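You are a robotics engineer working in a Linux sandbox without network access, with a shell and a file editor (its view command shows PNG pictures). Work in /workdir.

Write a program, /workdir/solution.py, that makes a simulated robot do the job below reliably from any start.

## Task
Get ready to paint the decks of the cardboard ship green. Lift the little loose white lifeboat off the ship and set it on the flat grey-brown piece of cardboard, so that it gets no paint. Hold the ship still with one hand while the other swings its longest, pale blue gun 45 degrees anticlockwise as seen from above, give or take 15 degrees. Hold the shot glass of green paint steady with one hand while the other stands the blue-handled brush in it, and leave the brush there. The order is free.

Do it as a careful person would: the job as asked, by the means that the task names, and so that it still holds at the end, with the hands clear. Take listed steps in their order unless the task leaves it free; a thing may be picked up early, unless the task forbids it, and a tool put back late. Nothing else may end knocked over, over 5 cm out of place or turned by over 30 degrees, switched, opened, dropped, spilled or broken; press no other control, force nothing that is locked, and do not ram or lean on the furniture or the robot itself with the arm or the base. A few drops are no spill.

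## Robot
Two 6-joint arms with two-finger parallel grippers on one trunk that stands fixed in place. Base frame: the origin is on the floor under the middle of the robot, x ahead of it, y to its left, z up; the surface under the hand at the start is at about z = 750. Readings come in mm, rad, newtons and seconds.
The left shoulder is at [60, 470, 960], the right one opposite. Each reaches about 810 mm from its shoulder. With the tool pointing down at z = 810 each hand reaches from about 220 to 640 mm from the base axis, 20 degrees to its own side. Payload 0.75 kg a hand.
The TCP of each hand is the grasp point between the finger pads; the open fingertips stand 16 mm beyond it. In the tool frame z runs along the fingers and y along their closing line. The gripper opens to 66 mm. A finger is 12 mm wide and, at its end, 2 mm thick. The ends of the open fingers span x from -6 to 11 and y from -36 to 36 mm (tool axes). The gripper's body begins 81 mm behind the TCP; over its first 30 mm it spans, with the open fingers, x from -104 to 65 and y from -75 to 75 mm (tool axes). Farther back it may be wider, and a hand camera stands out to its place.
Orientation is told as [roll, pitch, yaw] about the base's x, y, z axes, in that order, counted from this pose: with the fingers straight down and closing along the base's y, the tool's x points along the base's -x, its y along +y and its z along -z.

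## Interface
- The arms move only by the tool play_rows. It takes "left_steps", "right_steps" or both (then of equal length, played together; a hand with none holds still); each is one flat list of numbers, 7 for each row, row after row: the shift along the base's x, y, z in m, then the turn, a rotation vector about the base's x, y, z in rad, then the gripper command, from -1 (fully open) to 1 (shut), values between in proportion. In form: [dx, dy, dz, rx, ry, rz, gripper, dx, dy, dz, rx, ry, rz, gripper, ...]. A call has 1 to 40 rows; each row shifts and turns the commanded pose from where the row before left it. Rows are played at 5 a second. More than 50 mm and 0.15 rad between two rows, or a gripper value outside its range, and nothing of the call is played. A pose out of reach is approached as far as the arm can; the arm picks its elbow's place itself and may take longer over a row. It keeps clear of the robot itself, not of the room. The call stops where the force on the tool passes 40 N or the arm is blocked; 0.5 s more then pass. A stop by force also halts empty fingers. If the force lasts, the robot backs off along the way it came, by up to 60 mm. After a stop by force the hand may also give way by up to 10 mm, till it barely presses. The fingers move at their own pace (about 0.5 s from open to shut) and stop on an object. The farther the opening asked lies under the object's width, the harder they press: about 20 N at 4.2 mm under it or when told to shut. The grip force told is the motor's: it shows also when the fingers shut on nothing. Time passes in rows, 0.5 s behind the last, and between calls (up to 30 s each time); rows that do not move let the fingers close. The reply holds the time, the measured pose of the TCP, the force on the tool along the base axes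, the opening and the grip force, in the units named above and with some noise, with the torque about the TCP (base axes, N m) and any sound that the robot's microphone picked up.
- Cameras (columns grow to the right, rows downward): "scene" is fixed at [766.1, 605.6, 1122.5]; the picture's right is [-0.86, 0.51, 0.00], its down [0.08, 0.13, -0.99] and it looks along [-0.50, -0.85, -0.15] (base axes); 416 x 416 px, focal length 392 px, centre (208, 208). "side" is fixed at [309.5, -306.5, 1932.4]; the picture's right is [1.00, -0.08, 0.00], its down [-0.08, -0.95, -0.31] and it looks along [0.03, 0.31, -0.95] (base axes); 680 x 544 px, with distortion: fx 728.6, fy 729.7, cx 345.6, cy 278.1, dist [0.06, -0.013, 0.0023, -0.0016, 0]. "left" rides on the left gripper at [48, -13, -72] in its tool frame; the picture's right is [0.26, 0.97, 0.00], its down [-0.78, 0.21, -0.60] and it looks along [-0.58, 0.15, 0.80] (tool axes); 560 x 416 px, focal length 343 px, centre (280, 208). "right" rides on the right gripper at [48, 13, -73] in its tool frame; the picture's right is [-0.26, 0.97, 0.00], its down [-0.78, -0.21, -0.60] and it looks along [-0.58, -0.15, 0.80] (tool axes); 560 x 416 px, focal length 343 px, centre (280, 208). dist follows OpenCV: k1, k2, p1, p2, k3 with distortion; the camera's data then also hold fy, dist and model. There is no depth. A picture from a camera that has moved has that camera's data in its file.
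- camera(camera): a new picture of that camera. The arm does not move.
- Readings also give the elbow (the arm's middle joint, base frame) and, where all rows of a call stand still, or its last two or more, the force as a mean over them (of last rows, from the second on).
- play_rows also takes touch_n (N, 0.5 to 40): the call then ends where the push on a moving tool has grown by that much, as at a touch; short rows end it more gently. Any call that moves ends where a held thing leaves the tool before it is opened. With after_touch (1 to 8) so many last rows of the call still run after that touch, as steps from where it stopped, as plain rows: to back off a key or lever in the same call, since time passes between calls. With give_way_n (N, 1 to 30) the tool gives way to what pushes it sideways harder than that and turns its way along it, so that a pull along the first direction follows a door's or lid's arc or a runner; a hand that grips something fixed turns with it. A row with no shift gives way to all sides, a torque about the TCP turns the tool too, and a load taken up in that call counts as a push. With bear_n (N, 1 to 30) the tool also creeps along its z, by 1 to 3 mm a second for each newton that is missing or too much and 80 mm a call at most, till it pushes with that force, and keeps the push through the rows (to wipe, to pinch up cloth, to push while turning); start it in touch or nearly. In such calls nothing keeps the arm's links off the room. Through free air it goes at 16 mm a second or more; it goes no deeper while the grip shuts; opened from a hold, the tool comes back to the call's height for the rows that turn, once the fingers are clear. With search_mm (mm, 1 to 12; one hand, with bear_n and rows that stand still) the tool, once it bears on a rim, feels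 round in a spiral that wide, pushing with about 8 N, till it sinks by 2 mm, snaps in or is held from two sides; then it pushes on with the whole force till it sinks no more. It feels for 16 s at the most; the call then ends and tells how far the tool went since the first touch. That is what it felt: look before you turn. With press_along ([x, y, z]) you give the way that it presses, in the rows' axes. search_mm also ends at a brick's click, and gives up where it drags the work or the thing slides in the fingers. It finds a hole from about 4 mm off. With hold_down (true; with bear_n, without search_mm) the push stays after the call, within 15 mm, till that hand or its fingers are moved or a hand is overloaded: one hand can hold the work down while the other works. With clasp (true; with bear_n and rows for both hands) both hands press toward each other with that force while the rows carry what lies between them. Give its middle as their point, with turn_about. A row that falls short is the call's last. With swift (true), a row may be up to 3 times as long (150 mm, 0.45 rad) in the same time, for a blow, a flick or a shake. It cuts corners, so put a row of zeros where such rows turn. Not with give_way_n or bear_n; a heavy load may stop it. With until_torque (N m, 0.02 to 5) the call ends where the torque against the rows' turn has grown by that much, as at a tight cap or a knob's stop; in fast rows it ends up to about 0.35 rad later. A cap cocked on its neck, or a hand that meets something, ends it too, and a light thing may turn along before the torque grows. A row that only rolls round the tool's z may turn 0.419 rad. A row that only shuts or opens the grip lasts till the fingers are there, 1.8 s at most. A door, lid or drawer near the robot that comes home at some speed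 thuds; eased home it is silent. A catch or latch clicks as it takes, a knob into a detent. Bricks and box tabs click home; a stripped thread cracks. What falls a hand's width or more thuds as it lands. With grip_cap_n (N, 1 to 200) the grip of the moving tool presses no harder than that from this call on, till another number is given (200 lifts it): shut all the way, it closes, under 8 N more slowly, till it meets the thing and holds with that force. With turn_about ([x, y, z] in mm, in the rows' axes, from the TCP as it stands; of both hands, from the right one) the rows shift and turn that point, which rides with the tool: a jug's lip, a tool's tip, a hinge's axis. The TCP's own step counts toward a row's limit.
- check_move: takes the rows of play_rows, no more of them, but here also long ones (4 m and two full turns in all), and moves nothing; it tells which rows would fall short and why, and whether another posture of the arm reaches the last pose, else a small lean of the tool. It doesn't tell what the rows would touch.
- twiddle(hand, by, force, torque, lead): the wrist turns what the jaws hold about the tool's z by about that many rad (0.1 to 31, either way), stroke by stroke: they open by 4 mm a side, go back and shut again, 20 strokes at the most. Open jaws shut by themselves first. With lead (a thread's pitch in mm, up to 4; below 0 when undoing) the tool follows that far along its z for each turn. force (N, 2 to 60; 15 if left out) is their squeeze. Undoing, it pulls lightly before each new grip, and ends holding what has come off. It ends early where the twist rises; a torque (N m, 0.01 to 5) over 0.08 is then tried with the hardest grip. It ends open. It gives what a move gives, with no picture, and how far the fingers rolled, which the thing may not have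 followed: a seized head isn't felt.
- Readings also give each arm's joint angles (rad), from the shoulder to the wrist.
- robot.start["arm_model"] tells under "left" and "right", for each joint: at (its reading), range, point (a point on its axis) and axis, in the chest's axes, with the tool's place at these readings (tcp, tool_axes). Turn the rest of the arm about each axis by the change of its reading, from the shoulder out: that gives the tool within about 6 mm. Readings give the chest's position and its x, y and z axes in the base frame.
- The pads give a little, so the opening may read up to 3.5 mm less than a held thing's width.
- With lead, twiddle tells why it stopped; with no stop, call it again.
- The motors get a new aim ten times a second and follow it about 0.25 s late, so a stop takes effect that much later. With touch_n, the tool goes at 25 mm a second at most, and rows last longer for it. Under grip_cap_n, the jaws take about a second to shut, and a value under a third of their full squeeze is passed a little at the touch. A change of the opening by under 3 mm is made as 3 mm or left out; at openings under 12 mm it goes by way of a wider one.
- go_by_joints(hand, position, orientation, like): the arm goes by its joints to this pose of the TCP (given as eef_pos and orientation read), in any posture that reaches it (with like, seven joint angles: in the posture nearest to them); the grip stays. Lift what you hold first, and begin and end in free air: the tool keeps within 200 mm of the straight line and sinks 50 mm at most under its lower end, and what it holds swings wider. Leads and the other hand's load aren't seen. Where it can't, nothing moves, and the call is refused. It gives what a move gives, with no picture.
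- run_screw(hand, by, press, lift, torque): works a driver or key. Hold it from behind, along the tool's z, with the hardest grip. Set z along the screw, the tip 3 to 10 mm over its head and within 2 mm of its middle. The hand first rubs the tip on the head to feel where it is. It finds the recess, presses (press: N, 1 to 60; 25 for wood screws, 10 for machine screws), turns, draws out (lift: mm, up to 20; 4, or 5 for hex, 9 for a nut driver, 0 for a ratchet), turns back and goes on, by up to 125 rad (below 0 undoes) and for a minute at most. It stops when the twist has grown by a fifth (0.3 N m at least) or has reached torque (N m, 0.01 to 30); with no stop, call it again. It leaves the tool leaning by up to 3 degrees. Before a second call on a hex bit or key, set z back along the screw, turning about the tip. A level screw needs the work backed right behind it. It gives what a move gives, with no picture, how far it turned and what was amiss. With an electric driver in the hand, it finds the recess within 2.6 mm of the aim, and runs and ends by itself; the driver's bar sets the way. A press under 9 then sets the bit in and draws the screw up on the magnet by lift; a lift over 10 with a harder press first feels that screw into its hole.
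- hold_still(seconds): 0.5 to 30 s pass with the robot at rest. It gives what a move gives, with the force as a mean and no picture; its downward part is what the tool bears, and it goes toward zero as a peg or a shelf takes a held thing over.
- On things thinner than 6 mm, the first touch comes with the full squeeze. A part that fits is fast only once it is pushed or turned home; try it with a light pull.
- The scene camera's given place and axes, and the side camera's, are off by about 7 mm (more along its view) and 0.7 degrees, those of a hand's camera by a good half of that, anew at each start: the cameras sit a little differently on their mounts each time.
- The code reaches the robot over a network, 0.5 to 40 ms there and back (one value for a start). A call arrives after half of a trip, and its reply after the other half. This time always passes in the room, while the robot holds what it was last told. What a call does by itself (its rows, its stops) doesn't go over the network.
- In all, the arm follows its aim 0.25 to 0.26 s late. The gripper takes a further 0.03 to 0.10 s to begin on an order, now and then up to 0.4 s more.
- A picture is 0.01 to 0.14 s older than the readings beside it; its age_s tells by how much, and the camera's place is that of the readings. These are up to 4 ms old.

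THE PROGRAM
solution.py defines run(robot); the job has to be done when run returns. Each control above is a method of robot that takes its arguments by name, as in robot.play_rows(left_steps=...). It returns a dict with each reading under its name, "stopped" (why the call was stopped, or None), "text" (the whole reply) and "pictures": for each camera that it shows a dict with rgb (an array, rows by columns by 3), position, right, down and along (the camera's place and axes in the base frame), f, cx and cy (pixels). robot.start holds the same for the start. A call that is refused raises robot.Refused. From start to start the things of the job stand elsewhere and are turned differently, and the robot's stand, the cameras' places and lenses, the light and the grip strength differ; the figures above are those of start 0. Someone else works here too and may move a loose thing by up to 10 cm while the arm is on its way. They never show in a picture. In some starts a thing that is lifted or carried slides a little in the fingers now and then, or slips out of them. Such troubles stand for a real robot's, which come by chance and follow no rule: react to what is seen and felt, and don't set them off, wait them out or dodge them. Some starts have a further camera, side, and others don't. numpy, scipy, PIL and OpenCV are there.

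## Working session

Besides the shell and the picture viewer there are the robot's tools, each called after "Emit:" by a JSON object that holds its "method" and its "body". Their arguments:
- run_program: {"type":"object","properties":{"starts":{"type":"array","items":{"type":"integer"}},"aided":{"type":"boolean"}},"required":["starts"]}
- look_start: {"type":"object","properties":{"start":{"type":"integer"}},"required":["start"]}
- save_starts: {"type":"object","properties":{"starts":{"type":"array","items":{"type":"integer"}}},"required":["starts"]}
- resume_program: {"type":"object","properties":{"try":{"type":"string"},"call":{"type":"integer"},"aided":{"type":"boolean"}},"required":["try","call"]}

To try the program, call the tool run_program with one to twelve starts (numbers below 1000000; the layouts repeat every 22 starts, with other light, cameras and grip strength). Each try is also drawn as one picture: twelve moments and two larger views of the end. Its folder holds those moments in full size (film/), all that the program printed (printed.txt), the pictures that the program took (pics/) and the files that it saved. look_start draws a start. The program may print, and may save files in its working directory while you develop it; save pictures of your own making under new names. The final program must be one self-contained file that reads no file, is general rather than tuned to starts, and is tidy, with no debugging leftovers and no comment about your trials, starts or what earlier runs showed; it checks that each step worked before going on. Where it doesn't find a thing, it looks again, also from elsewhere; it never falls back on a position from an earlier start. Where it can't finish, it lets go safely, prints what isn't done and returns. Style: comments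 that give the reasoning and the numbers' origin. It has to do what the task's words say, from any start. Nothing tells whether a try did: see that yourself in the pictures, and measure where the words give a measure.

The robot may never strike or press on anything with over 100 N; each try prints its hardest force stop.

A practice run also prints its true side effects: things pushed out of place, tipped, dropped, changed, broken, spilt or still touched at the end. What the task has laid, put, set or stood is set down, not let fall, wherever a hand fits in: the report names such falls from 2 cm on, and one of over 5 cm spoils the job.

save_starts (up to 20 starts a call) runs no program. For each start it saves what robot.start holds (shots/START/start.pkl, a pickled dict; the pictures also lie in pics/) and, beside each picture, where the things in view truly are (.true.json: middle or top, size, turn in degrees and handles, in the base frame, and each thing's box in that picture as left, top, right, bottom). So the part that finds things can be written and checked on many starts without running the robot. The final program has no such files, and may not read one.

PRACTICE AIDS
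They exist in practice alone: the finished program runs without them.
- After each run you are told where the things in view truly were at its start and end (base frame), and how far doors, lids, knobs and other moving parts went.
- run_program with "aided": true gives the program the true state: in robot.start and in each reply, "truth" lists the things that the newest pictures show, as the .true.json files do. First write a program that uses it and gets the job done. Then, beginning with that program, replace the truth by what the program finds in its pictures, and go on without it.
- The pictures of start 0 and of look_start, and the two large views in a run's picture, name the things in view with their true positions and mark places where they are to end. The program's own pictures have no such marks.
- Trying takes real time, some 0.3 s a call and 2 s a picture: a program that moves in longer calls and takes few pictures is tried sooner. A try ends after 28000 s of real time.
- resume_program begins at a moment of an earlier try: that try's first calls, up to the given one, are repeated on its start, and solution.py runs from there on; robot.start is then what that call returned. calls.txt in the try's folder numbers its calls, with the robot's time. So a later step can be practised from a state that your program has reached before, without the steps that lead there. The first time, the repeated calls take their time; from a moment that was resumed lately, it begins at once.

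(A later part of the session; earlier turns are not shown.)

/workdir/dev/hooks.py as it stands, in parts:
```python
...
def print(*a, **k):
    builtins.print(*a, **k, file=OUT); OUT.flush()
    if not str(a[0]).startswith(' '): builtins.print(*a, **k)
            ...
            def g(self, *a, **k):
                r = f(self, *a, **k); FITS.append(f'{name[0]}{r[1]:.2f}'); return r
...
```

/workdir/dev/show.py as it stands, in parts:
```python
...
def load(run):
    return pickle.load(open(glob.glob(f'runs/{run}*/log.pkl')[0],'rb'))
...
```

```bash
cd /workdir && cat src/e_arm.py src/d_room.py dev/hooks.py dev/r1.py dev/build.sh dev/lib.py dev/sh.py
```

```text
# --------------------------------------------------------------------------------------
# Moving an arm.
# --------------------------------------------------------------------------------------

TRANSIT = 30.0  # clearance on the way: a long move may end 18 mm low before the sag is learnt


def backed(pose, distance):
    """The pose drawn back along the fingers."""
    return pose.shifted(-distance * pose.R[:, 2])


def between(start, end, step):
    """Poses along a straight move, about step mm apart; a rad counts as 250 mm."""
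    distance, angle = start.apart(end)
    count = int(max(distance, 250 * angle) / step) + 1
    return [start.toward(end, (k + 1) / count) for k in range(count)]


class Arm:
    """One arm, moved in true (calibrated) coordinates.

    A joint only follows once its command leads by enough to beat the friction, and sags
    besides. So each command is the wanted angle, plus the lead in the way that the joint is
    going, plus a sag that is learnt from where the joint came to rest before.
    """
    # Half of each joint's dead band, from slow moves there and back. It changes with the
    # posture; these are its low values, as too much lead makes a joint hunt.
    LEAD = np.array([0.10, 1.05, 0.2, 0.05, 0.15, 0.0]) * DEG

    def __init__(self, robot, hand, calibration, room):
        self.robot, self.hand, self.calibration, self.room = robot, hand, calibration, room
        self.chain = calibration.chains[hand]
        self.side = self.chain.signs[0]  # 1 for the right arm, -1 for the left
        self.other = None
        self.grip = -1.0
        self.load = np.zeros((0, 4))  # spheres round what the hand carries, tool frame
        self.source = None  # the pose in which it picked that up
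        self.bias = np.zeros(3)  # where the last picture showed the tool, less where the model has it
        self.read(robot.start)
        self.rebase()

    def read(self, reply):
        # The tool's pose is read more finely than the joints, so they are worked out from it.
        axes = Rotation.from_euler("xyz", reply[self.hand + "_orientation"]).as_matrix() @ TOOL_DOWN
        self.reading = self.chain.solve(Pose(np.array(reply[self.hand + "_eef_pos"]), axes))
        self.gap = reply[self.hand + "_finger_gap"]

    def rebase(self):
        """At the start and after a stop, the command stands where the arm is."""
        self.command = self.chain.pose(self.reading)
        self.going, self.sag = np.zeros(6), np.zeros(6)

    @property
    def joints(self):
        return self.reading + self.calibration.offsets(self.hand)

    @property
    def pose(self):
        return self.chain.pose(self.joints).shifted(self.bias)

    def solve(self, pose):
        return self.chain.solve(pose.shifted(-self.bias))

    def posture(self, pose):
        joints = self.solve(pose)
        if self.chain.ease(joints) < -0.1:
            raise Trouble(f"the {self.hand} hand can't reach {np.round(pose.p)}")
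        return joints

    def bearing(self, point):
        """The azimuth in which the arm reaches for a point."""
        return azimuth_of(point - self.chain.shoulder)

    def spheres(self, joints, gap=None):
        tool, points, _ = self.chain.links(joints)
        own = np.r_[hand_spheres(self.gap if gap is None else gap), self.load]
        return np.r_[moved(own, tool), rod(points[3], points[2], 45, 6)] + [*self.bias, 0]

    def clearance(self, joints, gap=None, without=()):
        spheres = self.spheres(joints, gap)
        least = self.room.clearance(spheres, without)
        if "other arm" not in without:
            least = min(least, gap_between(spheres, self.other.spheres(self.other.joints)))
        return least

    def leeway(self, poses, gap=None, without=(), margin=0.0):
        """The least room (mm) at these poses, beyond the margin. A joint that is 0.01 rad from
        the end of its range counts like 1 mm."""
        postures = [self.solve(pose) for pose in poses]
        ease = 100 * min(self.chain.ease(joints) for joints in postures)
        if ease < -10:
            return ease
        return min(ease, min(self.clearance(joints, gap, without) for joints in postures) - margin)

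    def play(self, commands, **options):
        """Plays commanded poses, a row each unless they are too far apart for that."""
        rows = []
        for command in commands:
            distance, angle = self.command.apart(command)
            parts = int(max(distance / 45, angle / 0.14)) + 1  # a row may be 50 mm and 0.15 rad
            rows += parts * [[*(command.p - self.command.p) / 1000 / parts,
                              *turn_vector(command.R @ self.command.R.T) / parts, self.grip]]
            self.command = command
        for k in range(0, len(rows), 40):
            steps = np.ravel(rows[k:k + 40]).tolist()
            try:
                reply = self.robot.play_rows(**{self.hand + "_steps": steps}, **options)
            except self.robot.Refused as refusal:
                self.rebase()
                raise Trouble(f"a move of the {self.hand} arm was refused ({refusal})")
            self.read(reply)
            if reply["stopped"] or any("as far as the arm can" in key for key in reply):
                self.rebase()
                raise Trouble(f"the {self.hand} arm was stopped ({reply['stopped'] or 'out of reach'})")

    def follow(self, postures, learn=1.0):
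        """Goes through true joint angles, resting every few rows to learn the sag anew."""
        for leg in np.array_split(postures, -(-len(postures) // 7)):
            offsets, before, commands = self.calibration.offsets(self.hand), self.joints, []
            for joints in leg:
                # The lead changes sides over the first 0.2 degrees of a move the other way.
                self.going = np.clip(self.going + (joints - before) / (0.1 * DEG), -1, 1)
                before = joints
                commands.append(self.chain.pose(joints - offsets + self.sag + self.going * self.LEAD))
            self.play(commands + commands[-1:])
            self.sag = np.clip(self.sag + learn * (leg[-1] - self.joints), -5 * DEG, 5 * DEG)

    def line(self, pose, step=12, learn=1.0):
        """Straight to a pose, at step mm a row."""
        self.follow([self.posture(pose) for pose in between(self.pose, pose, step)], learn)

    def approach(self, pose, start=None):
        """Along the line from start to a pose in ever shorter legs, each making good what the
        last one missed. The joints keep their way, and so their friction: this lands within 1 mm."""
        start = start or self.pose
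        for left in (0.6, 0.3, 0.12, 0.0):
            self.line(pose.toward(start, left), step=4, learn=0.7)
        if self.miss(pose) > 1.5:
            self.line(pose, learn=0.7)

    def miss(self, pose):
        return np.linalg.norm(self.pose.to_base(TIP) - pose.to_base(TIP))

    def swing(self, start, end):
        """Postures of a move in which all joints turn evenly, the tool at most 28 mm a row."""
        distance, _ = self.chain.pose(start).apart(self.chain.pose(end))
        count = int(max(distance, 250 * np.abs(end - start).max()) / 28) + 1
        return list(np.linspace(start, end, count + 1)[1:])

    def travel(self, pose):
        """To a pose by the joints, which can't lead through a straight wrist. The shoulder is
        raised at either end as far as it takes to pass over everything."""
        start, end = self.joints, self.posture(pose)
        margin = min(TRANSIT, self.clearance(start) - 3, self.clearance(end) - 3)

        def routes():
            for lifts in sorted(itertools.product((0, 0.1, 0.2, 0.35, 0.55), repeat=2), key=sum):
                a, b = start - [0, lifts[0], 0, 0, 0, 0], end - [0, lifts[1], 0, 0, 0, 0]
                yield [self.swing(*ends) for ends in ((start, a), (a, b), (b, end)) if np.any(np.subtract(*ends))]

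        def leeway(route):
            return min(min(self.clearance(joints) - margin, 100 * self.chain.ease(joints) + 10)
                       for leg in route for joints in leg) if route else 0

        for leg in best_of(routes(), leeway, f"for the {self.hand} arm to get to {np.round(pose.p)}"):
            self.follow(leg)

    def park(self):
        """High up at its own side, clear of the table and of the other arm's work."""
        self.travel(Pose(np.array([300, -480 * self.side, 1090]), aim(0, 0)))

    def set_gap(self, gap, **options):
        """Moves the fingers and waits for them: they start up to 0.5 s late and take 0.5 s,
        or 1 s when their force is capped."""
        grip = float(np.clip(1 - 2 * gap / FULL_GAP, -1, 1))
        if grip != self.grip:
            self.grip = grip
            self.play([self.command] * (8 if options else 4), **options)

    def picture(self):
        """A view from where the arm has come to rest."""
        self.read(self.robot.hold_still(seconds=0.5))
        picture = self.robot.camera(camera=self.hand)["pictures"][self.hand]
        return View(self.hand, picture, self.reading, self.gap)


# --------------------------------------------------------------------------------------
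# Keeping clear: the things are boxes (x, y and z from and to, in their own frames) and the
# arms are spheres (x, y, z, radius).
# --------------------------------------------------------------------------------------

BOXES = {
    "table": [(-2000, 2000, -2000, 2000, -500, 0)],
    "stand": [(-500, 168, -900, 900, 0, 86)],  # the plate that the arms stand on
    "ship": [(-212, 211, -33, 35, 0, DECK), (-124, -88, -71, 71, 0, 5), (52, 88, -71, 71, 0, 5),
             (-101, 100, -34, 36, 0, 88), (-18, 45, -29, 33, 0, 105),  # deckhouses, bridge
             (-122, -100, -23, -17, 73, 83), (-122, -100, 11, 18, 73, 83),  # small aft guns
             (-26, 4, -12, 14, 0, 143), (-31, 10, -15, 17, 143, 210),  # tower, mast and flag
             (-700, -310, -250, 150, 0, 52), (-700, -330, -250, -20, 0, 90)],  # sponge, pots and jar astern
    "gun": [(-10, 76, -4, 4, 92, 114)],
    "glass": [(-22, 22, -15, 15, 0, 50), (-15, 15, -22, 22, 0, 50)],
    "brush": [(-127, 126, -5, 5, -4, 4)],
}


def hand_spheres(gap):
    """The gripper in its tool frame, from its told size and from pictures. The radii hold a
    margin that grows from nothing at the fingertips to about 6 mm at the body."""
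    finger = np.array([(-0.4, 1, 15, 1), (8, 1, 15, 1), (-1, 2, 4, 4.5), (7, 3, 4, 5), (-5, 4, -14, 8),
                       (8, 7, -14, 9), (0, 8, -35, 20), (0, 8, -60, 25)]) + [0, gap / 2, 0, 0]
    body = [(0, y, -92, 33) for y in (-52, -18, 18, 52)]  # the fingers' rail
    body += [(57, 13, -92, 20), (57, -13, -92, 20), (-55, 0, -118, 28), (-92, 0, -125, 38)]  # cameras and bracket
    body += [(0, 0, z, 46) for z in (-130, -165, -200)]  # motor and wrist
    return np.r_[finger, finger * [1, -1, 1, 1], body]


def rod(a, b, radius, count):
    return np.c_[np.linspace(a, b, count), np.full(count, radius)]


def moved(spheres, pose):
    return np.c_[pose.to_base(spheres[:, :3]), spheres[:, 3]]


def gap_between(these, those):
    return (np.linalg.norm(these[:, None, :3] - those[:, :3], axis=2) - these[:, 3:] - those[:, 3]).min()


class Room(dict):
    """The pose of each thing by name, as it was last seen."""

    def clearance(self, spheres, without=()):
        least = np.inf
        for name, pose in self.items():
            if name in BOXES and name not in without:
                boxes, own = np.array(BOXES[name]), pose.to_own(spheres[:, :3])[:, None]
                outside = np.maximum(boxes[:, 0::2] - own, own - boxes[:, 1::2])
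                distance = np.linalg.norm(np.maximum(outside, 0), axis=2) + np.minimum(outside.max(2), 0)
                least = min(least, (distance.min(1) - spheres[:, 3]).min())
        return least


def best_of(options, leeway, what):
    """The first option that has leeway (mm) to spare; else the one that lacks least, as long
    as the margins in the spheres cover that."""
    best, most = None, -5
    for option in options:
        spare = leeway(option)
        if spare >= 0:
            return option
        if spare > most:
            best, most = option, spare
    if best is None:
        raise Trouble(f"there is no room {what}")
    return best


# ---- dev hooks ----
import pickle, time, traceback
LOG = []; TRACE = []; OUT = open('dev.txt', 'w')
import builtins
def print(*a, **k):
    builtins.print(*a, **k, file=OUT); OUT.flush()
    if not str(a[0]).startswith(' '): builtins.print(*a, **k)
def install(robot):
    np.set_printoptions(precision=1, suppress=True, linewidth=200)
    pic = Arm.picture
    def picture(self):
        v = pic(self)
        LOG.append(dict(tag='s' if not self.calibration.mounts else str(len(LOG)), hand=v.hand, pic=dict(rgb=v.rgb, f=v.focal, cx=280., cy=208., position=v.told.p, right=v.told.R[:, 0], down=v.told.R[:, 1], along=v.told.R[:, 2]), joints=v.joints, gap=v.gap, room={k: tuple(p) for k, p in self.room.items()}))
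        return v
    Arm.picture = picture
    rd = Arm.read
    def read(self, reply):
        rd(self, reply)
        TRACE.append(dict(n=len(LOG), t=reply['time'], hand=self.hand, reading=self.reading, gap=self.gap, stopped=reply.get('stopped'), load=len(self.load), sag=getattr(self, 'sag', None), sound=[(k, reply[k]) for k in reply if 'sound' in k], truth={t['name']: t for t in reply.get('truth', []) if t['name'] in ('lifeboat', 'flat paint brush', 'shot glass of paint', 'cardboard test panel', 'cardboard ship')}))
    Arm.read = read
    FITS = []
    for cls, name in ((Lines, 'fit'), (Colours, 'spot')):
        def wrapit(f, name):
            def g(self, *a, **k):
                r = f(self, *a, **k); FITS.append(f'{name[0]}{r[1]:.2f}'); return r
            return g
        setattr(cls, name, wrapit(getattr(cls, name), name))
    note = Eyes.note
    def note2(self, name, views, *a, **k):
        old = self.room.get(name)
        r = note(self, name, views, *a, **k)
        if len(views) < 6 or not r: print(f' {len(LOG)-1}:{name}', *FITS, 'NONE' if not r else (r.p.round() if not old else f'd{old.to_own(r.p)[:2]} {wrap(heading(r)-heading(old))/DEG:.0f}'))
        FITS.clear()
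        return r
    Eyes.note = note2
    app = Arm.approach
    def app2(self, pose, *a, **k):
        app(self, pose, *a, **k); print(' approach', self.hand, self.pose.to_base(TIP) - pose.to_base(TIP), 'bias', self.bias)
    Arm.approach = app2
    ch = Job.check_hold
    def ch2(self, arm, name):
        print(' hold', name, arm.gap); ch(self, arm, name)
    Job.check_hold = ch2
def dump(robot):
    st = {k: v for k, v in robot.start.items() if k != 'pictures'}
    pickle.dump(dict(log=LOG, start=st, trace=TRACE), open('log.pkl', 'wb'))
real_run = run
def run(robot):
    install(robot)
    try: real_run(robot)
    except Exception: print(traceback.format_exc()[-900:])
    finally: dump(robot)
#!/bin/bash
cd /workdir; if [ -n "$1" ]; then cat src/*.py dev/hooks.py dev/$1.py > solution.py; else cat src/*.py > solution.py; fi; python -m py_compile solution.py && wc -l solution.py
import os; os.environ['OMP_NUM_THREADS']='1'
import glob,pickle,sys
sys.path.insert(0,'/workdir/dev')
from mont import mont
import __main__
for f in sorted(glob.glob('/workdir/src/*.py')):
    exec(compile(open(f).read(),f,'exec'),globals())
np.set_printoptions(precision=2,suppress=True,linewidth=200)
def loadcal(run,redo=False):
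    d=f'/workdir/runs/{run}'
    D=pickle.load(open(d+'/log.pkl','rb'))
    cal=Calibration({h:Chain(D['start'],h) for h in ('right','left')})
    V=[]
    for e in D['log']:
        v=View(e['hand'],e['pic'],e['joints'],e['gap']); v.tag=e['tag']; v.truth=e.get('truth'); V.append(v)
    if os.path.exists(d+'/cal.pkl') and not redo:
        c=pickle.load(open(d+'/cal.pkl','rb'))
        cal.errors,cal.table,cal.wood=c['errors'],c['table'],c['wood']; cal.mounts={h:Pose(*m) for h,m in c['mounts'].items()}
        for v,s in zip(V,c['slack']): v.slack=s; v.wood=cal.wood[v.hand]; v.mask_fingers(cal.mount(v.hand)); cal.place(v)
    else:
        cal.start([v for v in V if v.tag=='s'])
        for v in V:
            if v.tag!='s': cal.add(v)
        for v in V: cal.place(v)
        pickle.dump(dict(wood=cal.wood,errors=cal.errors,table=cal.table,mounts={h:tuple(m) for h,m in cal.mounts.items()},slack=[v.slack for v in V]),open(d+'/cal.pkl','wb'))
    return cal,V,D
def bgr(v): return v.rgb[:,:,::-1].copy()
RUNS=['007_start3','007_start4']+[f'011_start{s}' for s in (0,1,2,5,6,7,8,9,10,11)]
from t5 import *
import pickle
def views(run):
    D=pickle.load(open(f'/workdir/runs/{run}/log.pkl','rb')); return D['log']
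if __name__=='__main__':
    L=views(sys.argv[1]); ims=[]
    for k in sys.argv[2:]:
        im=L[int(k)]['pic']['rgb'][::-1,::-1,::-1].copy(); cv2.putText(im,k+L[int(k)]['hand'][0],(5,20),0,.7,(0,0,255),2); ims.append(im)
    mont(ims,3,'/workdir/view/a.png')
```

```bash
cd /workdir && cat src/c_things.py; cat dev/t5.py
```

```text
# --------------------------------------------------------------------------------------
# Finding things: roughly by their colours, then finely by their edges.
#
# A thing's own frame stands on what the thing stands on, with x toward its bow or bristles
# and z up. All sizes were measured in calibrated close-ups.
# --------------------------------------------------------------------------------------

def rectangle(x0, x1, y0, y1):
    return np.mgrid[x0:x1:0.5, y0:y1:0.5].reshape(2, -1).T + 0.25


def ring(inner, outer):
    points = rectangle(-outer, outer, -outer, outer)
    radius = np.linalg.norm(points, axis=1)
    return points[(inner <= radius) & (radius <= outer)]


def border(half_x, half_y, width):
    points = rectangle(-half_x - width, half_x + width, -half_y - width, half_y + width)
    return points[(np.abs(points) > [half_x, half_y]).any(1)]


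def mirrored(line):
    return [line, np.array(line) * [1, -1, 1]]


def standing(x, y, z, yaw):
    return Pose(np.array([x, y, z], float), about_z(yaw))


def heading(pose):
    return azimuth_of(pose.R[:, 0])


class Colours:
    """Level areas of a thing: (shade, height, points, weight). A negative weight marks where
    the shade must not be. Seen from above at the right height, all views agree on them.
    A cell counts for a pose or against it; one that no view shows counts neither way."""

    def __init__(self, *areas):
        self.areas = areas
        self.radius = max(np.linalg.norm(points, axis=1).max() for _, _, points, _ in areas)
        self.weight = sum(abs(weight) for *_, weight in areas)

    def spot(self, views, centre, reach, yaws, cell):
        """The best pose within reach (x, y) of the centre, and its fit, which is 1 at best."""
        half = int(self.radius / cell) + 1
        extent = np.array(reach) + half * cell
        patch = Patch(centre[:2] - extent, centre[:2] + extent + cell, cell)
        maps = {}
        for shade, z in {area[:2] for area in self.areas}:
            total = count = 0
            for view in views:
                seen = view.seen_from_above(patch, centre[2] + z, 3.5)
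                if seen.any():
                    image = 2 * blur(view.shade(shade), cell / 2) - 1
                    total, count = total + seen * view.from_above(image, patch, centre[2] + z), count + seen
            maps[shade, z] = (np.zeros(patch.size[::-1]) + total / np.maximum(count, 1)).astype(np.float32)
        bins = (np.arange(-half, half + 2) - 0.5) * cell
        best = None, -np.inf
        for yaw in yaws:
            kernels = dict.fromkeys(maps, 0)
            for shade, z, points, weight in self.areas:
                x, y = about_z(yaw)[:2, :2] @ points[::1 + int(cell ** 2)].T
                kernels[shade, z] += weight / self.weight / len(x) * np.histogram2d(y, x, (bins, bins))[0]
            fits = sum(cv2.matchTemplate(maps[key], kernels[key].astype(np.float32), cv2.TM_CCORR)
                       for key in maps)
            _, fit, _, place = cv2.minMaxLoc(fits)
            if fit > best[1]:
                best = standing(*patch.places(np.add(place, half), centre[2]), yaw), fit
        return best


class Lines:
    """Points along lines of a thing, to be laid over pictures. A subclass says what shows there."""

    def __init__(self, lines, spacing):
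        points, ways, owners = [], [], []
        for owner, line in enumerate(lines):
            for a, b in zip(np.array(line[:-1], float), line[1:]):
                count = max(1, round(np.linalg.norm(b - a) / spacing))
                points += [a + (b - a) * (k + 0.5) / count for k in range(count)]
                ways += [unit(b - a)] * count
                owners += [owner] * count
        self.points, self.ways, self.owners = np.array(points), np.array(ways), np.array(owners)
        self.radius = np.sqrt((self.points[:, :2] ** 2).sum(1).mean())

    def laid(self, view, origins, axes, radii=0.0):
        """For each of the origins: the points' pixels, the lines' angles there, and pixels per mm.
        Of a rod with some radius, the camera sees the near side."""
        points, ways = origins + self.points @ axes.T, self.ways @ axes.T
        near = np.cross(np.cross(ways, view.camera.p - points.mean(0)), ways)
        points = points + near * (radii / np.linalg.norm(near, axis=1))[:, None]
        u = view.pixels(points)
        way = view.pixels(points + ways) - u
        depth = np.maximum(view.camera.to_own(points)[..., 2], 1)
        return u, np.arctan2(way[..., 1], way[..., 0]), view.focal / depth

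    def fits(self, views, pose, shifts, turns, step):
        """For each turn and shift from the pose, how much of the lines the views show (0 to 1)."""
        total, count = np.zeros((len(turns), len(shifts))), 0
        for view in views:
            points = pose.to_base(self.points)
            seen = points[view.sees(points)]
            if len(seen) < 0.1 * len(points):
                continue
            count += max(len(seen), 0.5 * len(points))
            field = self.field(view, step, view.focal / np.linalg.norm(seen - view.camera.p, axis=1).mean())
            for k, angle in enumerate(turns):
                total[k] += self.shown(view, field, pose.p + shifts[:, None], pose.R @ about_z(angle))
        return total / max(count, 1)

    def fit(self, views, pose, reach=(0, 0), swing=0.0, step=0.3):
        """The best pose within reach (along its own x and y) and swing (about its own z) of the
        given one, on ever finer grids; and its fit."""
        reach, free = np.array(reach, float), np.array([*reach, swing]) > 0
        while True:
            x, y, turns = (size * np.arange(-np.ceil(limit / size), np.ceil(limit / size) + 1) for
                           limit, size in zip([*reach, swing], [step, step, step / self.radius]))
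            shifts = np.array(list(itertools.product(x, y, [0]))) @ pose.R.T
            fits = self.fits(views, pose, shifts, turns, step)
            k, j = np.unravel_index(fits.argmax(), fits.shape)
            if fits.max() > 0:
                pose = Pose(pose.p + shifts[j], pose.R @ about_z(turns[k]))
            if step < 0.4:
                return pose, fits.max()
            reach, swing, step = step * free[:2], step / self.radius * free[2], step / 2


def lookup(field, pixels):
    return cv2.remap(field, pixels.astype(np.float32), None, cv2.INTER_LINEAR)


class Edges(Lines):
    """Polylines along a thing's edges and, if given, points at which its surface is plain."""

    def __init__(self, lines, spacing, plain=()):
        super().__init__(lines, spacing)
        self.plain = np.array(plain)

    def field(self, view, step, scale):
        return view.edge_field(max(0.5, 0.4 * step * scale))

    def shown(self, view, field, origins, axes):
        u, angle, _ = self.laid(view, origins, axes)
        found = lookup(field, u)
        total = (found[..., 0] * np.cos(2 * angle) + found[..., 1] * np.sin(2 * angle)).sum(1)
        if len(self.plain):
            total -= len(self.points) * lookup(field, view.pixels(origins + self.plain @ axes.T))[..., 2].mean(1)
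        return total


class Rods(Lines):
    """Rods that are lower in a tint than what lies on either side, whatever that is: (from, to,
    width, which tint, typical contrast, weight). A negative weight marks where such a rod has ended."""

    def __init__(self, *rods):
        super().__init__([rod[:2] for rod in rods], 2)
        self.width, self.tint, self.contrast, self.weight = np.array([rod[2:] for rod in rods])[self.owners].T

    def field(self, view, step, scale):
        return np.dstack(view.tints(max(0.6, scale * max(0.4 * step, 0.15 * self.width.min())))[:2])

    def shown(self, view, field, origins, axes):
        u, angle, scale = self.laid(view, origins, axes, np.where(self.tint, self.width / 2, 1.5))
        aside = (self.width * scale)[..., None] * np.dstack([-np.sin(angle), np.cos(angle)])
        found = np.array([lookup(field, u + share * aside) for share in (-0.8, -0.15, 0.15, 0.8)])
        found = np.where(self.tint, found[..., 1], found[..., 0])
        depth = np.minimum(found[0], found[3]) - (found[1] + found[2]) / 2
        return np.tanh(np.maximum(depth, 0) / self.contrast) @ self.weight


DECK = 50.0  # height of the aft deck, where the lifeboat lies
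SHIP_COLOURS = Colours(("pale", DECK, rectangle(-200, -110, -26, 26), 0.35),
                       ("pale", DECK, rectangle(105, 160, -15, 15), 0.25),
                       ("green", 100, rectangle(-15, 42, 0, 24), 0.4),
                       ("pale", DECK, rectangle(-240, -215, -30, 30), -0.15),
                       ("pale", DECK, rectangle(-200, -130, 42, 60), -0.15),
                       ("pale", DECK, rectangle(-200, -130, -60, -42), -0.15))
SHIP_EDGES = Edges([
    [(-104, 30.4, 50), (-203, 28.2, 52)], [(-104, -29.3, 51), (-203, -32.2, 49)],  # aft rails
    [(-199.1, -30, 53), (-210.1, 29.5, 56)],
    [(-100.4, -29, 52), (-101.1, 29, 52)],  # foot of the deckhouse
    [(-24.2, 15.7, 75), (-18.3, 9.8, 145)], [(-24.7, -12.8, 75), (-21.2, -7.6, 145)],  # tower
    [(3.2, 12.8, 103), (0.1, 10.8, 145)], [(-24, 14.3, 146), (3, 13, 144)],
    [(-17, 26.2, 105), (31, 29.8, 101.5), (34.4, 31.5, 72)],  # bridge
    [(33.2, -27.2, 101), (5, -26.4, 103)], [(42.6, 15, 101), (42.1, -20, 100.4)],
    [(-10, 28.8, 86.4), (35, 32.1, 86)],
    [(90, -26.4, 45.4), (132, -25.6, 47.6)], [(90, 34.6, 44.7), (132, 33.9, 48.3)],  # foredeck
    [(-123.4, 40, 2.5), (-124, 66, 2.5)], [(-120, 70, 2.5), (-92, 70.3, 2.5)],  # feet
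    [(56, 70.5, 3), (84, 71.5, 2.5)],
], 4)

# The gun's frame stands under its pivot. The barrel is 4.3 mm thick and rises by 12 degrees.
GUN_PIVOT = np.array([70.5, 3.4, 0.0])


def barrel(radius):
    return np.array([radius, 0, 95.3 + 0.208 * radius])


RED_GREEN, GREEN_BLUE = 0, 1
BARREL = Rods((barrel(14), barrel(73), 4.4, RED_GREEN, 0.12, 1))
BOAT_EDGES = Edges(mirrored([(23.5, 0, 10), (13, 8, 10), (-20.5, 8, 10), (-22, 0, 10)]), 2,
                   plain=list(itertools.product(range(-15, 10, 3), (-3.5, 0, 3.5), [10])))
BOAT_COLOURS = Colours(("white", 8, rectangle(-20, 18, -6, 6), 1), ("white", 8, border(28, 14, 8), -1))
PANEL = 2.0  # its thickness
PANEL_COLOURS = Colours(("pale", PANEL, rectangle(-75, 75, -45, 45), 1), ("pale", PANEL, border(77, 47, 15), -0.7))
BRUSH_COLOURS = Colours(("blue", 4, rectangle(-125, 76, -2.5, 2.5), 0.7),
                        ("green", 4, rectangle(92, 126, -4, 4), 0.3),
                        ("blue", 4, rectangle(78, 100, -4, 4), -0.2),
                        ("green", 4, rectangle(128, 140, -4, 4), -0.1),
                        ("blue", 4, rectangle(-125, 76, 7, 12), -0.4),
                        ("blue", 4, rectangle(-125, 76, -12, -7), -0.4))
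# Along the brush: blue handle from -127 to 76, steel ferrule, green bristles from 92 to 126.
# The rods lie on the x axis, so that they also serve for the brush in the air.
BRUSH_AXIS, BRUSH_TIP = 3.6, np.array([126.0, 0, 0])
BRISTLE_ROD = ((94, 0, 0), (124, 0, 0), 9, RED_GREEN, 0.7, 1)
BRISTLES = Rods(BRISTLE_ROD)
BRUSH_RODS = Rods(((-40, 0, 0), (76, 0, 0), 7.2, GREEN_BLUE, 0.9, 1), ((76, 0, 0), (88, 0, 0), 7.2, GREEN_BLUE, 0.9, -1),
                  BRISTLE_ROD, ((126, 0, 0), (136, 0, 0), 9, RED_GREEN, 0.7, -1))
HELD_BRUSH_RODS = Rods(((30, 0, 0), (76, 0, 0), 7.2, GREEN_BLUE, 0.9, 1), ((76, 0, 0), (88, 0, 0), 7.2, GREEN_BLUE, 0.9, -1),
                       BRISTLE_ROD, ((126, 0, 0), (136, 0, 0), 9, RED_GREEN, 0.7, -1))
GLASS_COLOURS = Colours(("green", 20, ring(0, 16), 1), ("green", 20, ring(25, 36), -1.3))
GLASS_EDGES = Edges([[20.3 * level(angle) + 50 * UP for angle in np.linspace(0, 2 * np.pi, 37)]], 4)
from lib import *
import time
def draw(v,items):
    im=bgr(v)
    for E,P in items:
        for u in v.pixels(P.to_base(E.points)):
            if abs(u).max()<2000: cv2.circle(im,(int(u[0]*16),int(u[1]*16)),12,(255,0,255),-1,cv2.LINE_AA,4)
    return im[::-1,::-1].copy()
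if __name__=='__main__':
 out={}
 for r in RUNS[int(sys.argv[1])::2]:
    cal,V,D=loadcal(r); T={t['name']:t for t in D['start']['truth']}; S=[v for v in V if v.tag=='s']
    c=np.array([430,-60,cal.table]); reach=(290,340); t=time.time()
    ship,f0=SHIP_COLOURS.spot(S,c,reach,np.arange(0,360,4)*DEG,4); t1=time.time()
    ship2,f1=SHIP_EDGES.fit(S,ship,(9,9),4*DEG,3); t2=time.time()
    panel,f2=PANEL_COLOURS.spot(S,c,reach,np.arange(0,180,5)*DEG,3)
    brush,f3=BRUSH_COLOURS.spot(S,c,reach,np.arange(0,360,2)*DEG,2); t3=time.time()
    brush2,f4=BRUSH_EDGES.fit(S,brush,(0,4),2*DEG,1)
    glass,f5=GLASS_COLOURS.spot(S,c,reach,[0],2)
    glass2,f6=GLASS_EDGES.fit(S,glass,(8,8),0,1)
    print(r,'fits',np.array([f0,f1,f2,f3,f4,f5,f6]),'t',np.diff([t,t1,t2,t3,time.time()]))
    print('    ',*[f"{n[-5:]} {P.p[:2]-T[n]['centre'][:2]} {wrap(heading(P)-T[n]['yaw']*DEG)/DEG:.1f}" for n,P in [('cardboard ship',ship),('cardboard ship',ship2),('cardboard test panel',panel),('flat paint brush',brush),('flat paint brush',brush2),('shot glass of paint',glass),('shot glass of paint',glass2)]])
    pickle.dump(tuple(ship2),open(f'/workdir/runs/{r}/ship.pkl','wb'))
```

View /workdir/runs/014_start0/film.png

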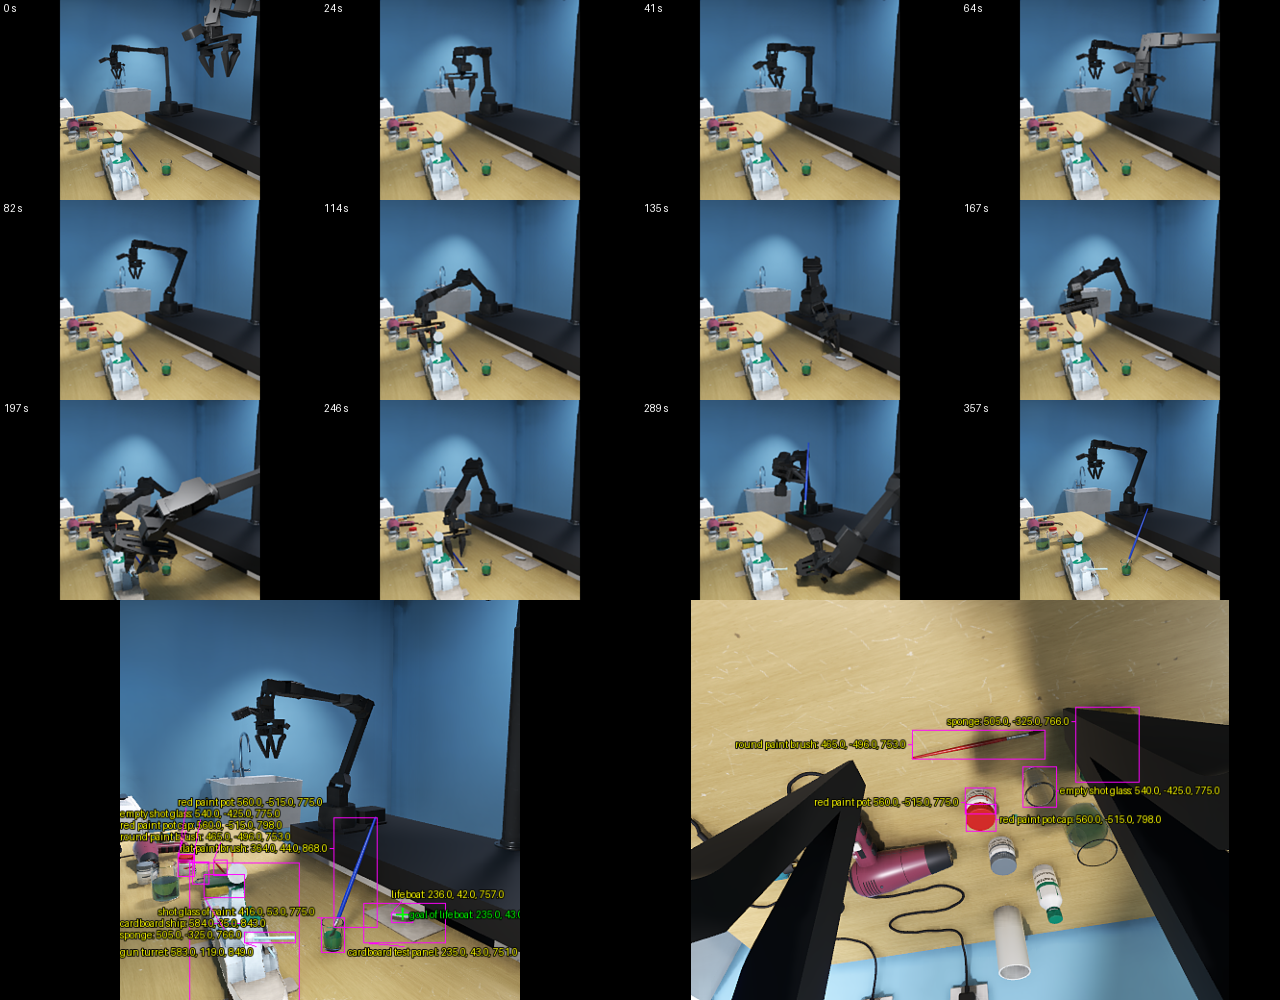

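```bash
cd /workdir; cp solution.py dev/solution_014.py; for s in 0 7; do echo == $s; cat runs/014_start$s/dev.txt; done; ls runs/014_start0 runs/014_start0/film
```

```text
== 0
 12:ship f0.74 d[-0.5 -0.3] -0
 12:lifeboat f0.56 d[-2.1 -0.1] 7
 13:ship f0.68 d[-0.  -0.5] 0
 13:lifeboat f0.45 d[ 1.2 -0.9] -1
 approach right [ 0.6 -0.  -1.1] bias [ 0.2 -0.1  0.4]
 hold lifeboat 15.0
 14:panel s0.34 s0.31 d[4. 2.] 0
 hold lifeboat 15.0
 approach right [0.1 0.3 0.6] bias [0. 0. 0.]
 15:lifeboat f0.80 d[-0.1  0.7] 127
 15:panel s0.85 s0.86 d[-2. -1.] 0
 16:ship f0.66 d[ 0.2 -0. ] -0
 17:ship f0.41 s0.32 f0.11 NONE
 18:ship f0.66 d[0.2 0. ] 0
 19:ship f0.46 d[2.5 0.5] -0
 approach right [-0.3  0.4  0.3] bias [0. 0. 0.]
 hold ship 22.0
 20:gun f0.37 s0.36 f0.25 f0.88 f0.88 d[ 2.6 -0.8] -0
 approach left [ 0.3 -0.4  0.6] bias [-0.8 -0.  -1. ]
 21:gun f0.61 f0.73 f0.74 d[0.  2.3] -4
 22:brush s0.57 f0.64 f0.68 d[-0.8 -0.5] 0
 23:brush s0.53 f0.64 f0.72 d[ 2.7 -0.1] 0
 approach right [ 0.1  0.2 -0.4] bias [ 0.4 -0.1  0.5]
 hold brush 6.6
 hold brush 6.6
 26:glass s0.84 f0.79 d[-1.5  1. ] 0
 approach left [-0.2  1.2 -0.3] bias [-0.8 -0.4  0. ]
 hold glass 38.8
 in hand [-1.5 -3.2  0. ] 0.33
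 approach right [-0.  -0.8 -2.4] bias [ 0.1 -0.2  0. ]
 approach right [-0.6  0.1  1.2] bias [ 0.1 -0.2  0. ]
All three steps are done and checked.
== 7
 12:ship f0.70 d[ 0.  -0.8] -0
 12:lifeboat f0.51 d[-1.7 -0. ] 7
 13:ship f0.68 d[-4.5  0.3] 0
 13:lifeboat f0.41 d[ 0.5 -1. ] -1
 approach right [-0.3  0.  -0.5] bias [-0.4  0.2 -0.5]
 hold lifeboat 15.1
 14:panel s0.35 s0.33 d[ 4. -2.] 0
 hold lifeboat 14.5
 approach right [ 0.1 -0.6 -0.6] bias [-0. -0. -0.]
 15:lifeboat f0.71 d[-3.3 -0.1] 133
 15:panel s0.72 s0.72 d[1. 1.] 0
 16:ship f0.65 d[ 5.  -0.3] -0
 17:ship f0.49 d[-2.3 -0.7] -1
 approach right [0.5 0.4 0.3] bias [0. 0. 0.]
 hold ship 22.7
 18:gun f0.39 s0.38 f0.18 f0.70 f0.70 d[-1.7 -2.7] 2
 approach left [-0.4  0.4 -1.1] bias [-0.  -0.2  0.1]
 19:gun f0.54 f0.58 f0.59 d[ 4.5 -2.7] 4
 20:brush s0.63 f0.69 f0.84 d[-0.3  0.4] 0
 21:brush s0.61 f0.72 f0.72 d[ 2.  -0.5] 0
 approach right [ 0.4 -0.3 -0.4] bias [-0.3  0.7 -0.3]
 hold brush 6.3
 hold brush 6.3
 24:glass s0.95 f0.72 d[-0.5  1. ] 0
 approach left [-0.2 -0.3 -0.3] bias [-0.1 -0.2  0.1]
 hold glass 38.2
 in hand [-0.6 -8.1  0. ] 0.36
 approach right [-0.8 -0.4 -0.1] bias [-0.1  0.2  0.3]
 approach right [ 5.  -0.3  4.5] bias [-0.1  0.2  0.3]
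All three steps are done and checked.
runs/014_start0:
calls.txt
dev.txt
film
film.png
log.pkl
pics
printed.txt
solution.py

runs/014_start0/film:
00_0s.png
01_24s.png
02_41s.png
03_64s.png
04_82s.png
05_114s.png
06_135s.png
07_167s.png
08_197s.png
09_246s.png
10_289s.png
11_357s.png
```

```bash
cd /workdir/dev && python - <<'E'
import pickle
for s in (0,7):
    D=pickle.load(open(f'/workdir/runs/014_start{s}/log.pkl','rb')); print(len(D['log']))
    for t in D['trace']:
        if t['n']>=len(D['log'])-12 and 'flat paint brush' in t['truth']:
            b=t['truth']['flat paint brush']; g=t['truth'].get('shot glass of paint',{})
            print(t['n'],round(t['t']),t['hand'],t['gap'],b.get('centre'),b.get('yaw'),b.get('tilt'),g.get('centre'),t['sound'])
    print(b)
E
python sh.py 014_start0 24 25 26 27 28 29 30 31 32 33 34 35
```

```text
36
24 242 right 31.5 [459.0, -113.0, 754.0] 83.0 0 [416.0, 53.0, 775.0] []
24 244 right 31.5 [459.0, -113.0, 754.0] 83.0 0 [416.0, 53.0, 775.0] []
24 245 right 31.5 [459.0, -113.0, 754.0] 83.0 0 [416.0, 53.0, 775.0] []
24 246 right 31.5 [459.0, -113.0, 754.0] 83.0 0 [416.0, 53.0, 775.0] []
24 248 right 31.1 [459.0, -113.0, 754.0] 83.0 0 [416.0, 53.0, 775.0] []
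24 250 right 6.6 [460.0, -113.0, 754.0] 83.0 0 [416.0, 53.0, 775.0] []
24 251 right 6.6 [460.0, -113.0, 754.0] 83.0 0 [416.0, 53.0, 775.0] []
25 253 right 6.6 [461.0, -113.0, 787.0] 83.0 0 [416.0, 53.0, 775.0] []
25 255 right 6.6 [459.0, -114.0, 812.0] 83.0 0 [416.0, 53.0, 775.0] []
25 256 right 6.6 [459.0, -114.0, 813.0] 83.0 0 [416.0, 53.0, 775.0] []
26 258 left 66.1 [460.0, -113.0, 814.0] 83.0 0 [416.0, 53.0, 775.0] []
26 260 left 66.1 [460.0, -113.0, 815.0] 83.0 0 [416.0, 53.0, 775.0] []
26 262 left 66.1 [460.0, -113.0, 816.0] 83.0 1 [416.0, 53.0, 775.0] []
26 264 left 66.1 [461.0, -113.0, 816.0] 83.0 1 [416.0, 53.0, 775.0] []
26 265 left 66.1 [461.0, -113.0, 817.0] 83.0 1 [416.0, 53.0, 775.0] []
27 267 left 66.1 [461.0, -112.0, 817.0] 83.0 1 [416.0, 53.0, 775.0] []
27 268 left 66.1 [461.0, -112.0, 818.0] 83.0 1 [416.0, 53.0, 775.0] []
27 270 left 66.1 [461.0, -112.0, 818.0] 83.0 1 [416.0, 53.0, 775.0] []
27 272 left 66.1 [462.0, -112.0, 819.0] 83.0 1 [416.0, 53.0, 775.0] []
27 274 left 66.1 [462.0, -112.0, 819.0] 83.0 1 [416.0, 53.0, 775.0] []
27 276 left 66.1 [462.0, -112.0, 820.0] 83.0 1 [416.0, 53.0, 775.0] []
27 278 left 66.1 [462.0, -112.0, 820.0] 83.0 1 [416.0, 53.0, 775.0] []
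27 281 left 38.8 [462.0, -112.0, 821.0] 83.0 1 [414.0, 53.0, 775.0] []
27 283 right 6.6 [444.0, -63.0, 871.0] 45.0 25 [415.0, 53.0, 775.0] []
27 285 right 6.6 [428.0, -12.0, 942.0] 17.0 53 [415.0, 53.0, 775.0] []
27 287 right 6.6 [417.0, 23.0, 1027.0] 7.0 79 [415.0, 53.0, 775.0] []
27 289 right 6.6 [404.0, 43.0, 1098.0] 38.0 95 [415.0, 53.0, 775.0] []
27 291 right 6.6 [414.0, 53.0, 980.0] 164.0 90 [415.0, 53.0, 775.0] []
27 293 right 6.6 [429.0, 50.0, 945.0] -129.0 89 [415.0, 53.0, 775.0] []
27 294 right 6.6 [429.0, 50.0, 945.0] -128.0 89 [415.0, 53.0, 775.0] []
28 295 left 38.8 [429.0, 50.0, 946.0] -128.0 89 [415.0, 53.0, 775.0] []
29 297 right 6.6 [405.0, 55.0, 947.0] -134.0 89 [415.0, 53.0, 775.0] []
29 298 right 6.6 [405.0, 55.0, 947.0] -134.0 89 [415.0, 53.0, 775.0] []
30 299 left 38.8 [405.0, 54.0, 947.0] -134.0 89 [415.0, 53.0, 775.0] []
31 300 right 6.6 [413.0, 52.0, 950.0] -158.0 90 [415.0, 53.0, 775.0] []
31 302 right 6.6 [417.0, 52.0, 927.0] -110.0 89 [415.0, 53.0, 775.0] []
31 304 right 6.6 [416.0, 54.0, 913.0] -126.0 90 [415.0, 53.0, 775.0] []
31 305 right 6.6 [416.0, 54.0, 902.0] -127.0 90 [415.0, 53.0, 775.0] []
31 306 right 6.6 [414.0, 53.0, 894.0] -159.0 90 [415.0, 53.0, 775.0] []
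31 307 right 6.6 [415.0, 52.0, 893.0] -132.0 89 [415.0, 53.0, 775.0] []
31 309 right 6.6 [406.0, 51.0, 888.0] -4.0 89 [415.0, 53.0, 775.0] []
31 311 right 6.6 [398.0, 49.0, 884.0] 4.0 89 [415.0, 53.0, 775.0] []
31 313 right 6.6 [390.0, 47.0, 880.0] 4.0 89 [415.0, 53.0, 775.0] []
31 314 right 6.6 [382.0, 47.0, 878.0] 6.0 89 [415.0, 53.0, 775.0] []
31 316 right 6.6 [375.0, 46.0, 875.0] 7.0 90 [415.0, 53.0, 775.0] []
31 318 right 6.6 [369.0, 45.0, 872.0] 8.0 90 [415.0, 53.0, 775.0] []
31 319 right 6.6 [367.0, 45.0, 873.0] 9.0 90 [415.0, 53.0, 775.0] []
31 320 left 38.5 [367.0, 45.0, 873.0] 9.0 90 [415.0, 53.0, 775.0] []
32 321 right 13.6 [365.0, 45.0, 868.0] 9.0 89 [415.0, 53.0, 775.0] []
32 323 right 19.6 [363.0, 45.0, 867.0] 9.0 89 [415.0, 53.0, 775.0] []
32 324 right 26.6 [363.0, 45.0, 867.0] 9.0 89 [415.0, 53.0, 775.0] []
32 326 right 34.6 [363.0, 45.0, 867.0] 9.0 89 [415.0, 53.0, 775.0] []
32 327 left 38.5 [363.0, 45.0, 867.0] 9.0 89 [416.0, 53.0, 775.0] []
33 328 right 43.4 [363.0, 45.0, 867.0] 9.0 89 [416.0, 53.0, 775.0] []
33 330 right 43.4 [363.0, 45.0, 867.0] 9.0 89 [416.0, 53.0, 775.0] []
33 332 right 43.4 [363.0, 45.0, 867.0] 9.0 89 [416.0, 53.0, 775.0] []
33 334 right 65.5 [363.0, 45.0, 867.0] 9.0 89 [416.0, 53.0, 775.0] []
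33 335 left 38.5 [363.0, 45.0, 867.0] 9.0 89 [416.0, 53.0, 775.0] []
34 336 right 65.5 [363.0, 45.0, 867.0] 9.0 89 [416.0, 53.0, 775.0] []
35 338 left 65.5 [364.0, 44.0, 868.0] 9.0 89 [416.0, 53.0, 775.0] []
35 340 left 65.5 [364.0, 44.0, 868.0] 9.0 89 [416.0, 53.0, 775.0] []
35 342 left 65.5 [364.0, 44.0, 868.0] 9.0 89 [416.0, 53.0, 775.0] []
35 343 left 65.5 [364.0, 44.0, 868.0] 9.0 89 [416.0, 53.0, 775.0] []
36 345 right 65.5 [364.0, 44.0, 868.0] 9.0 89 [416.0, 53.0, 775.0] []
36 347 right 65.5 [364.0, 44.0, 868.0] 9.0 89 [416.0, 53.0, 775.0] []
36 349 right 65.5 [364.0, 44.0, 868.0] 9.0 89 [416.0, 53.0, 775.0] []
36 350 left 65.5 [364.0, 44.0, 868.0] 9.0 89 [416.0, 53.0, 775.0] []
36 352 left 65.5 [364.0, 44.0, 868.0] 9.0 89 [416.0, 53.0, 775.0] []
36 354 left 65.5 [364.0, 44.0, 868.0] 9.0 89 [416.0, 53.0, 775.0] []
36 357 left 65.5 [364.0, 44.0, 868.0] 9.0 89 [416.0, 53.0, 775.0] []
{'name': 'flat paint brush', 'centre': [364.0, 44.0, 868.0], 'size': [253.0, 11.0, 8.0], 'yaw': 9.0, 'tilt': 89, 'foot_top_z': [755.0, 980.0]}
34
22 235 right 29.8 [342.0, -274.0, 754.0] -3.0 0 [330.0, -27.0, 775.0] []
22 237 right 29.8 [342.0, -274.0, 754.0] -3.0 0 [330.0, -27.0, 775.0] []
22 238 right 29.8 [342.0, -274.0, 754.0] -3.0 0 [330.0, -27.0, 775.0] []
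22 239 right 29.8 [342.0, -274.0, 754.0] -3.0 0 [330.0, -27.0, 775.0] []
22 240 right 29.8 [342.0, -274.0, 754.0] -3.0 0 [330.0, -27.0, 775.0] []
22 242 right 6.3 [343.0, -274.0, 754.0] -3.0 0 [330.0, -27.0, 775.0] []
22 243 right 6.3 [343.0, -274.0, 754.0] -3.0 0 [330.0, -27.0, 775.0] []
23 246 right 6.3 [344.0, -272.0, 786.0] -3.0 0 [330.0, -27.0, 775.0] []
23 247 right 6.3 [343.0, -274.0, 813.0] -3.0 1 [330.0, -27.0, 775.0] []
23 248 right 6.3 [343.0, -274.0, 813.0] -3.0 1 [330.0, -27.0, 775.0] []
24 251 left 65.9 [344.0, -273.0, 814.0] -3.0 1 [330.0, -27.0, 775.0] []
24 253 left 65.9 [344.0, -273.0, 815.0] -3.0 1 [330.0, -27.0, 775.0] []
24 255 left 65.9 [344.0, -272.0, 815.0] -3.0 1 [330.0, -27.0, 775.0] []
24 257 left 65.9 [345.0, -272.0, 816.0] -3.0 1 [330.0, -27.0, 775.0] []
24 258 left 65.9 [345.0, -272.0, 816.0] -3.0 1 [330.0, -27.0, 775.0] []
25 260 left 65.9 [345.0, -272.0, 816.0] -3.0 1 [330.0, -27.0, 775.0] []
25 262 left 65.9 [345.0, -271.0, 817.0] -3.0 1 [330.0, -27.0, 775.0] []
25 263 left 65.9 [345.0, -271.0, 817.0] -3.0 1 [330.0, -27.0, 775.0] []
25 265 left 65.9 [345.0, -271.0, 817.0] -3.0 1 [330.0, -27.0, 775.0] []
25 267 left 65.9 [346.0, -271.0, 817.0] -3.0 1 [330.0, -27.0, 775.0] []
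25 269 left 65.9 [346.0, -271.0, 818.0] -3.0 1 [330.0, -27.0, 775.0] []
25 271 left 65.9 [346.0, -271.0, 818.0] -3.0 2 [330.0, -27.0, 775.0] []
25 272 left 65.9 [346.0, -271.0, 818.0] -3.0 2 [330.0, -27.0, 775.0] []
25 276 left 38.2 [346.0, -271.0, 818.0] -3.0 2 [331.0, -27.0, 775.0] []
25 277 right 6.3 [353.0, -263.0, 847.0] -4.0 6 [331.0, -27.0, 775.0] []
25 279 right 6.3 [320.0, -227.0, 845.0] -25.0 21 [331.0, -27.0, 775.0] []
25 281 right 6.3 [298.0, -150.0, 876.0] -40.0 46 [331.0, -27.0, 775.0] []
25 283 right 6.3 [304.0, -81.0, 937.0] -43.0 69 [331.0, -28.0, 775.0] []
25 285 right 6.3 [332.0, -31.0, 1020.0] 33.0 93 [331.0, -28.0, 775.0] []
25 286 right 6.3 [332.0, -27.0, 975.0] 106.0 90 [331.0, -28.0, 775.0] []
25 288 right 6.3 [341.0, -30.0, 940.0] -129.0 89 [331.0, -28.0, 775.0] []
25 289 right 6.3 [341.0, -31.0, 940.0] -131.0 89 [331.0, -28.0, 775.0] []
26 290 left 38.2 [341.0, -31.0, 940.0] -132.0 89 [331.0, -28.0, 775.0] []
27 292 right 6.3 [321.0, -24.0, 942.0] -157.0 90 [331.0, -28.0, 775.0] []
27 293 right 6.3 [320.0, -24.0, 942.0] -154.0 90 [331.0, -28.0, 775.0] []
28 294 left 38.2 [320.0, -24.0, 942.0] -153.0 90 [331.0, -28.0, 775.0] []
29 295 right 6.3 [329.0, -29.0, 936.0] -127.0 89 [332.0, -28.0, 775.0] []
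29 297 right 6.3 [333.0, -27.0, 923.0] -25.0 90 [332.0, -28.0, 775.0] []
29 299 right 6.3 [332.0, -28.0, 905.0] -81.0 90 [332.0, -28.0, 775.0] []
29 300 right 6.3 [332.0, -28.0, 895.0] -124.0 89 [332.0, -28.0, 775.0] []
29 301 right 6.3 [330.0, -28.0, 888.0] -132.0 89 [332.0, -28.0, 775.0] []
29 303 right 6.3 [338.0, -29.0, 884.0] -172.0 89 [332.0, -28.0, 775.0] []
29 305 right 6.3 [350.0, -27.0, 883.0] -173.0 89 [332.0, -28.0, 775.0] []
29 307 right 6.3 [358.0, -27.0, 881.0] -176.0 89 [332.0, -28.0, 775.0] []
29 309 right 6.3 [365.0, -26.0, 879.0] -175.0 89 [331.0, -28.0, 775.0] []
29 311 right 6.3 [376.0, -27.0, 874.0] -177.0 89 [331.0, -28.0, 775.0] []
29 312 right 6.3 [381.0, -27.0, 871.0] -177.0 90 [331.0, -28.0, 775.0] []
29 313 right 6.3 [381.0, -28.0, 870.0] -177.0 90 [331.0, -28.0, 775.0] []
29 314 left 38.2 [381.0, -28.0, 870.0] -177.0 90 [330.0, -28.0, 775.0] []
30 316 right 14.5 [382.0, -7.0, 867.0] -161.0 92 [331.0, -28.0, 775.0] []
30 317 right 20.4 [385.0, -7.0, 866.0] -162.0 92 [331.0, -28.0, 775.0] []
30 319 right 27.3 [385.0, -7.0, 866.0] -162.0 92 [331.0, -28.0, 775.0] []
30 321 right 35.5 [385.0, -7.0, 866.0] -161.0 92 [331.0, -28.0, 775.0] []
30 322 left 38.2 [385.0, -7.0, 865.0] -161.0 92 [331.0, -28.0, 775.0] []
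31 323 right 44.3 [385.0, -7.0, 865.0] -161.0 92 [331.0, -28.0, 775.0] []
31 325 right 44.3 [385.0, -7.0, 865.0] -161.0 92 [331.0, -28.0, 775.0] []
31 327 right 44.3 [385.0, -7.0, 865.0] -161.0 92 [331.0, -28.0, 775.0] []
31 329 right 65.9 [385.0, -7.0, 865.0] -161.0 92 [331.0, -28.0, 775.0] []
31 330 left 38.2 [385.0, -7.0, 865.0] -161.0 92 [331.0, -28.0, 775.0] []
32 331 right 65.9 [385.0, -7.0, 865.0] -161.0 92 [331.0, -28.0, 775.0] []
33 333 left 65.9 [384.0, -7.0, 866.0] -161.0 91 [331.0, -28.0, 775.0] []
33 335 left 65.9 [384.0, -7.0, 866.0] -161.0 91 [331.0, -28.0, 775.0] []
33 337 left 65.9 [384.0, -7.0, 866.0] -161.0 91 [331.0, -28.0, 775.0] []
33 338 left 65.9 [384.0, -7.0, 866.0] -161.0 91 [331.0, -28.0, 775.0] []
34 341 right 65.9 [384.0, -7.0, 866.0] -161.0 91 [331.0, -28.0, 775.0] []
34 343 right 65.9 [384.0, -7.0, 866.0] -161.0 91 [331.0, -28.0, 775.0] []
34 345 right 65.9 [384.0, -7.0, 866.0] -161.0 91 [331.0, -28.0, 775.0] []
34 347 left 65.9 [384.0, -7.0, 866.0] -161.0 91 [331.0, -28.0, 775.0] []
34 349 left 65.9 [384.0, -7.0, 866.0] -161.0 91 [331.0, -28.0, 775.0] []
34 353 left 65.9 [384.0, -7.0, 866.0] -161.0 91 [331.0, -28.0, 775.0] []
34 355 left 65.9 [384.0, -7.0, 866.0] -161.0 91 [331.0, -28.0, 775.0] []
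{'name': 'flat paint brush', 'centre': [384.0, -7.0, 866.0], 'size': [253.0, 11.0, 8.0], 'yaw': -161.0, 'tilt': 91, 'foot_top_z': [758.0, 974.0]}
```

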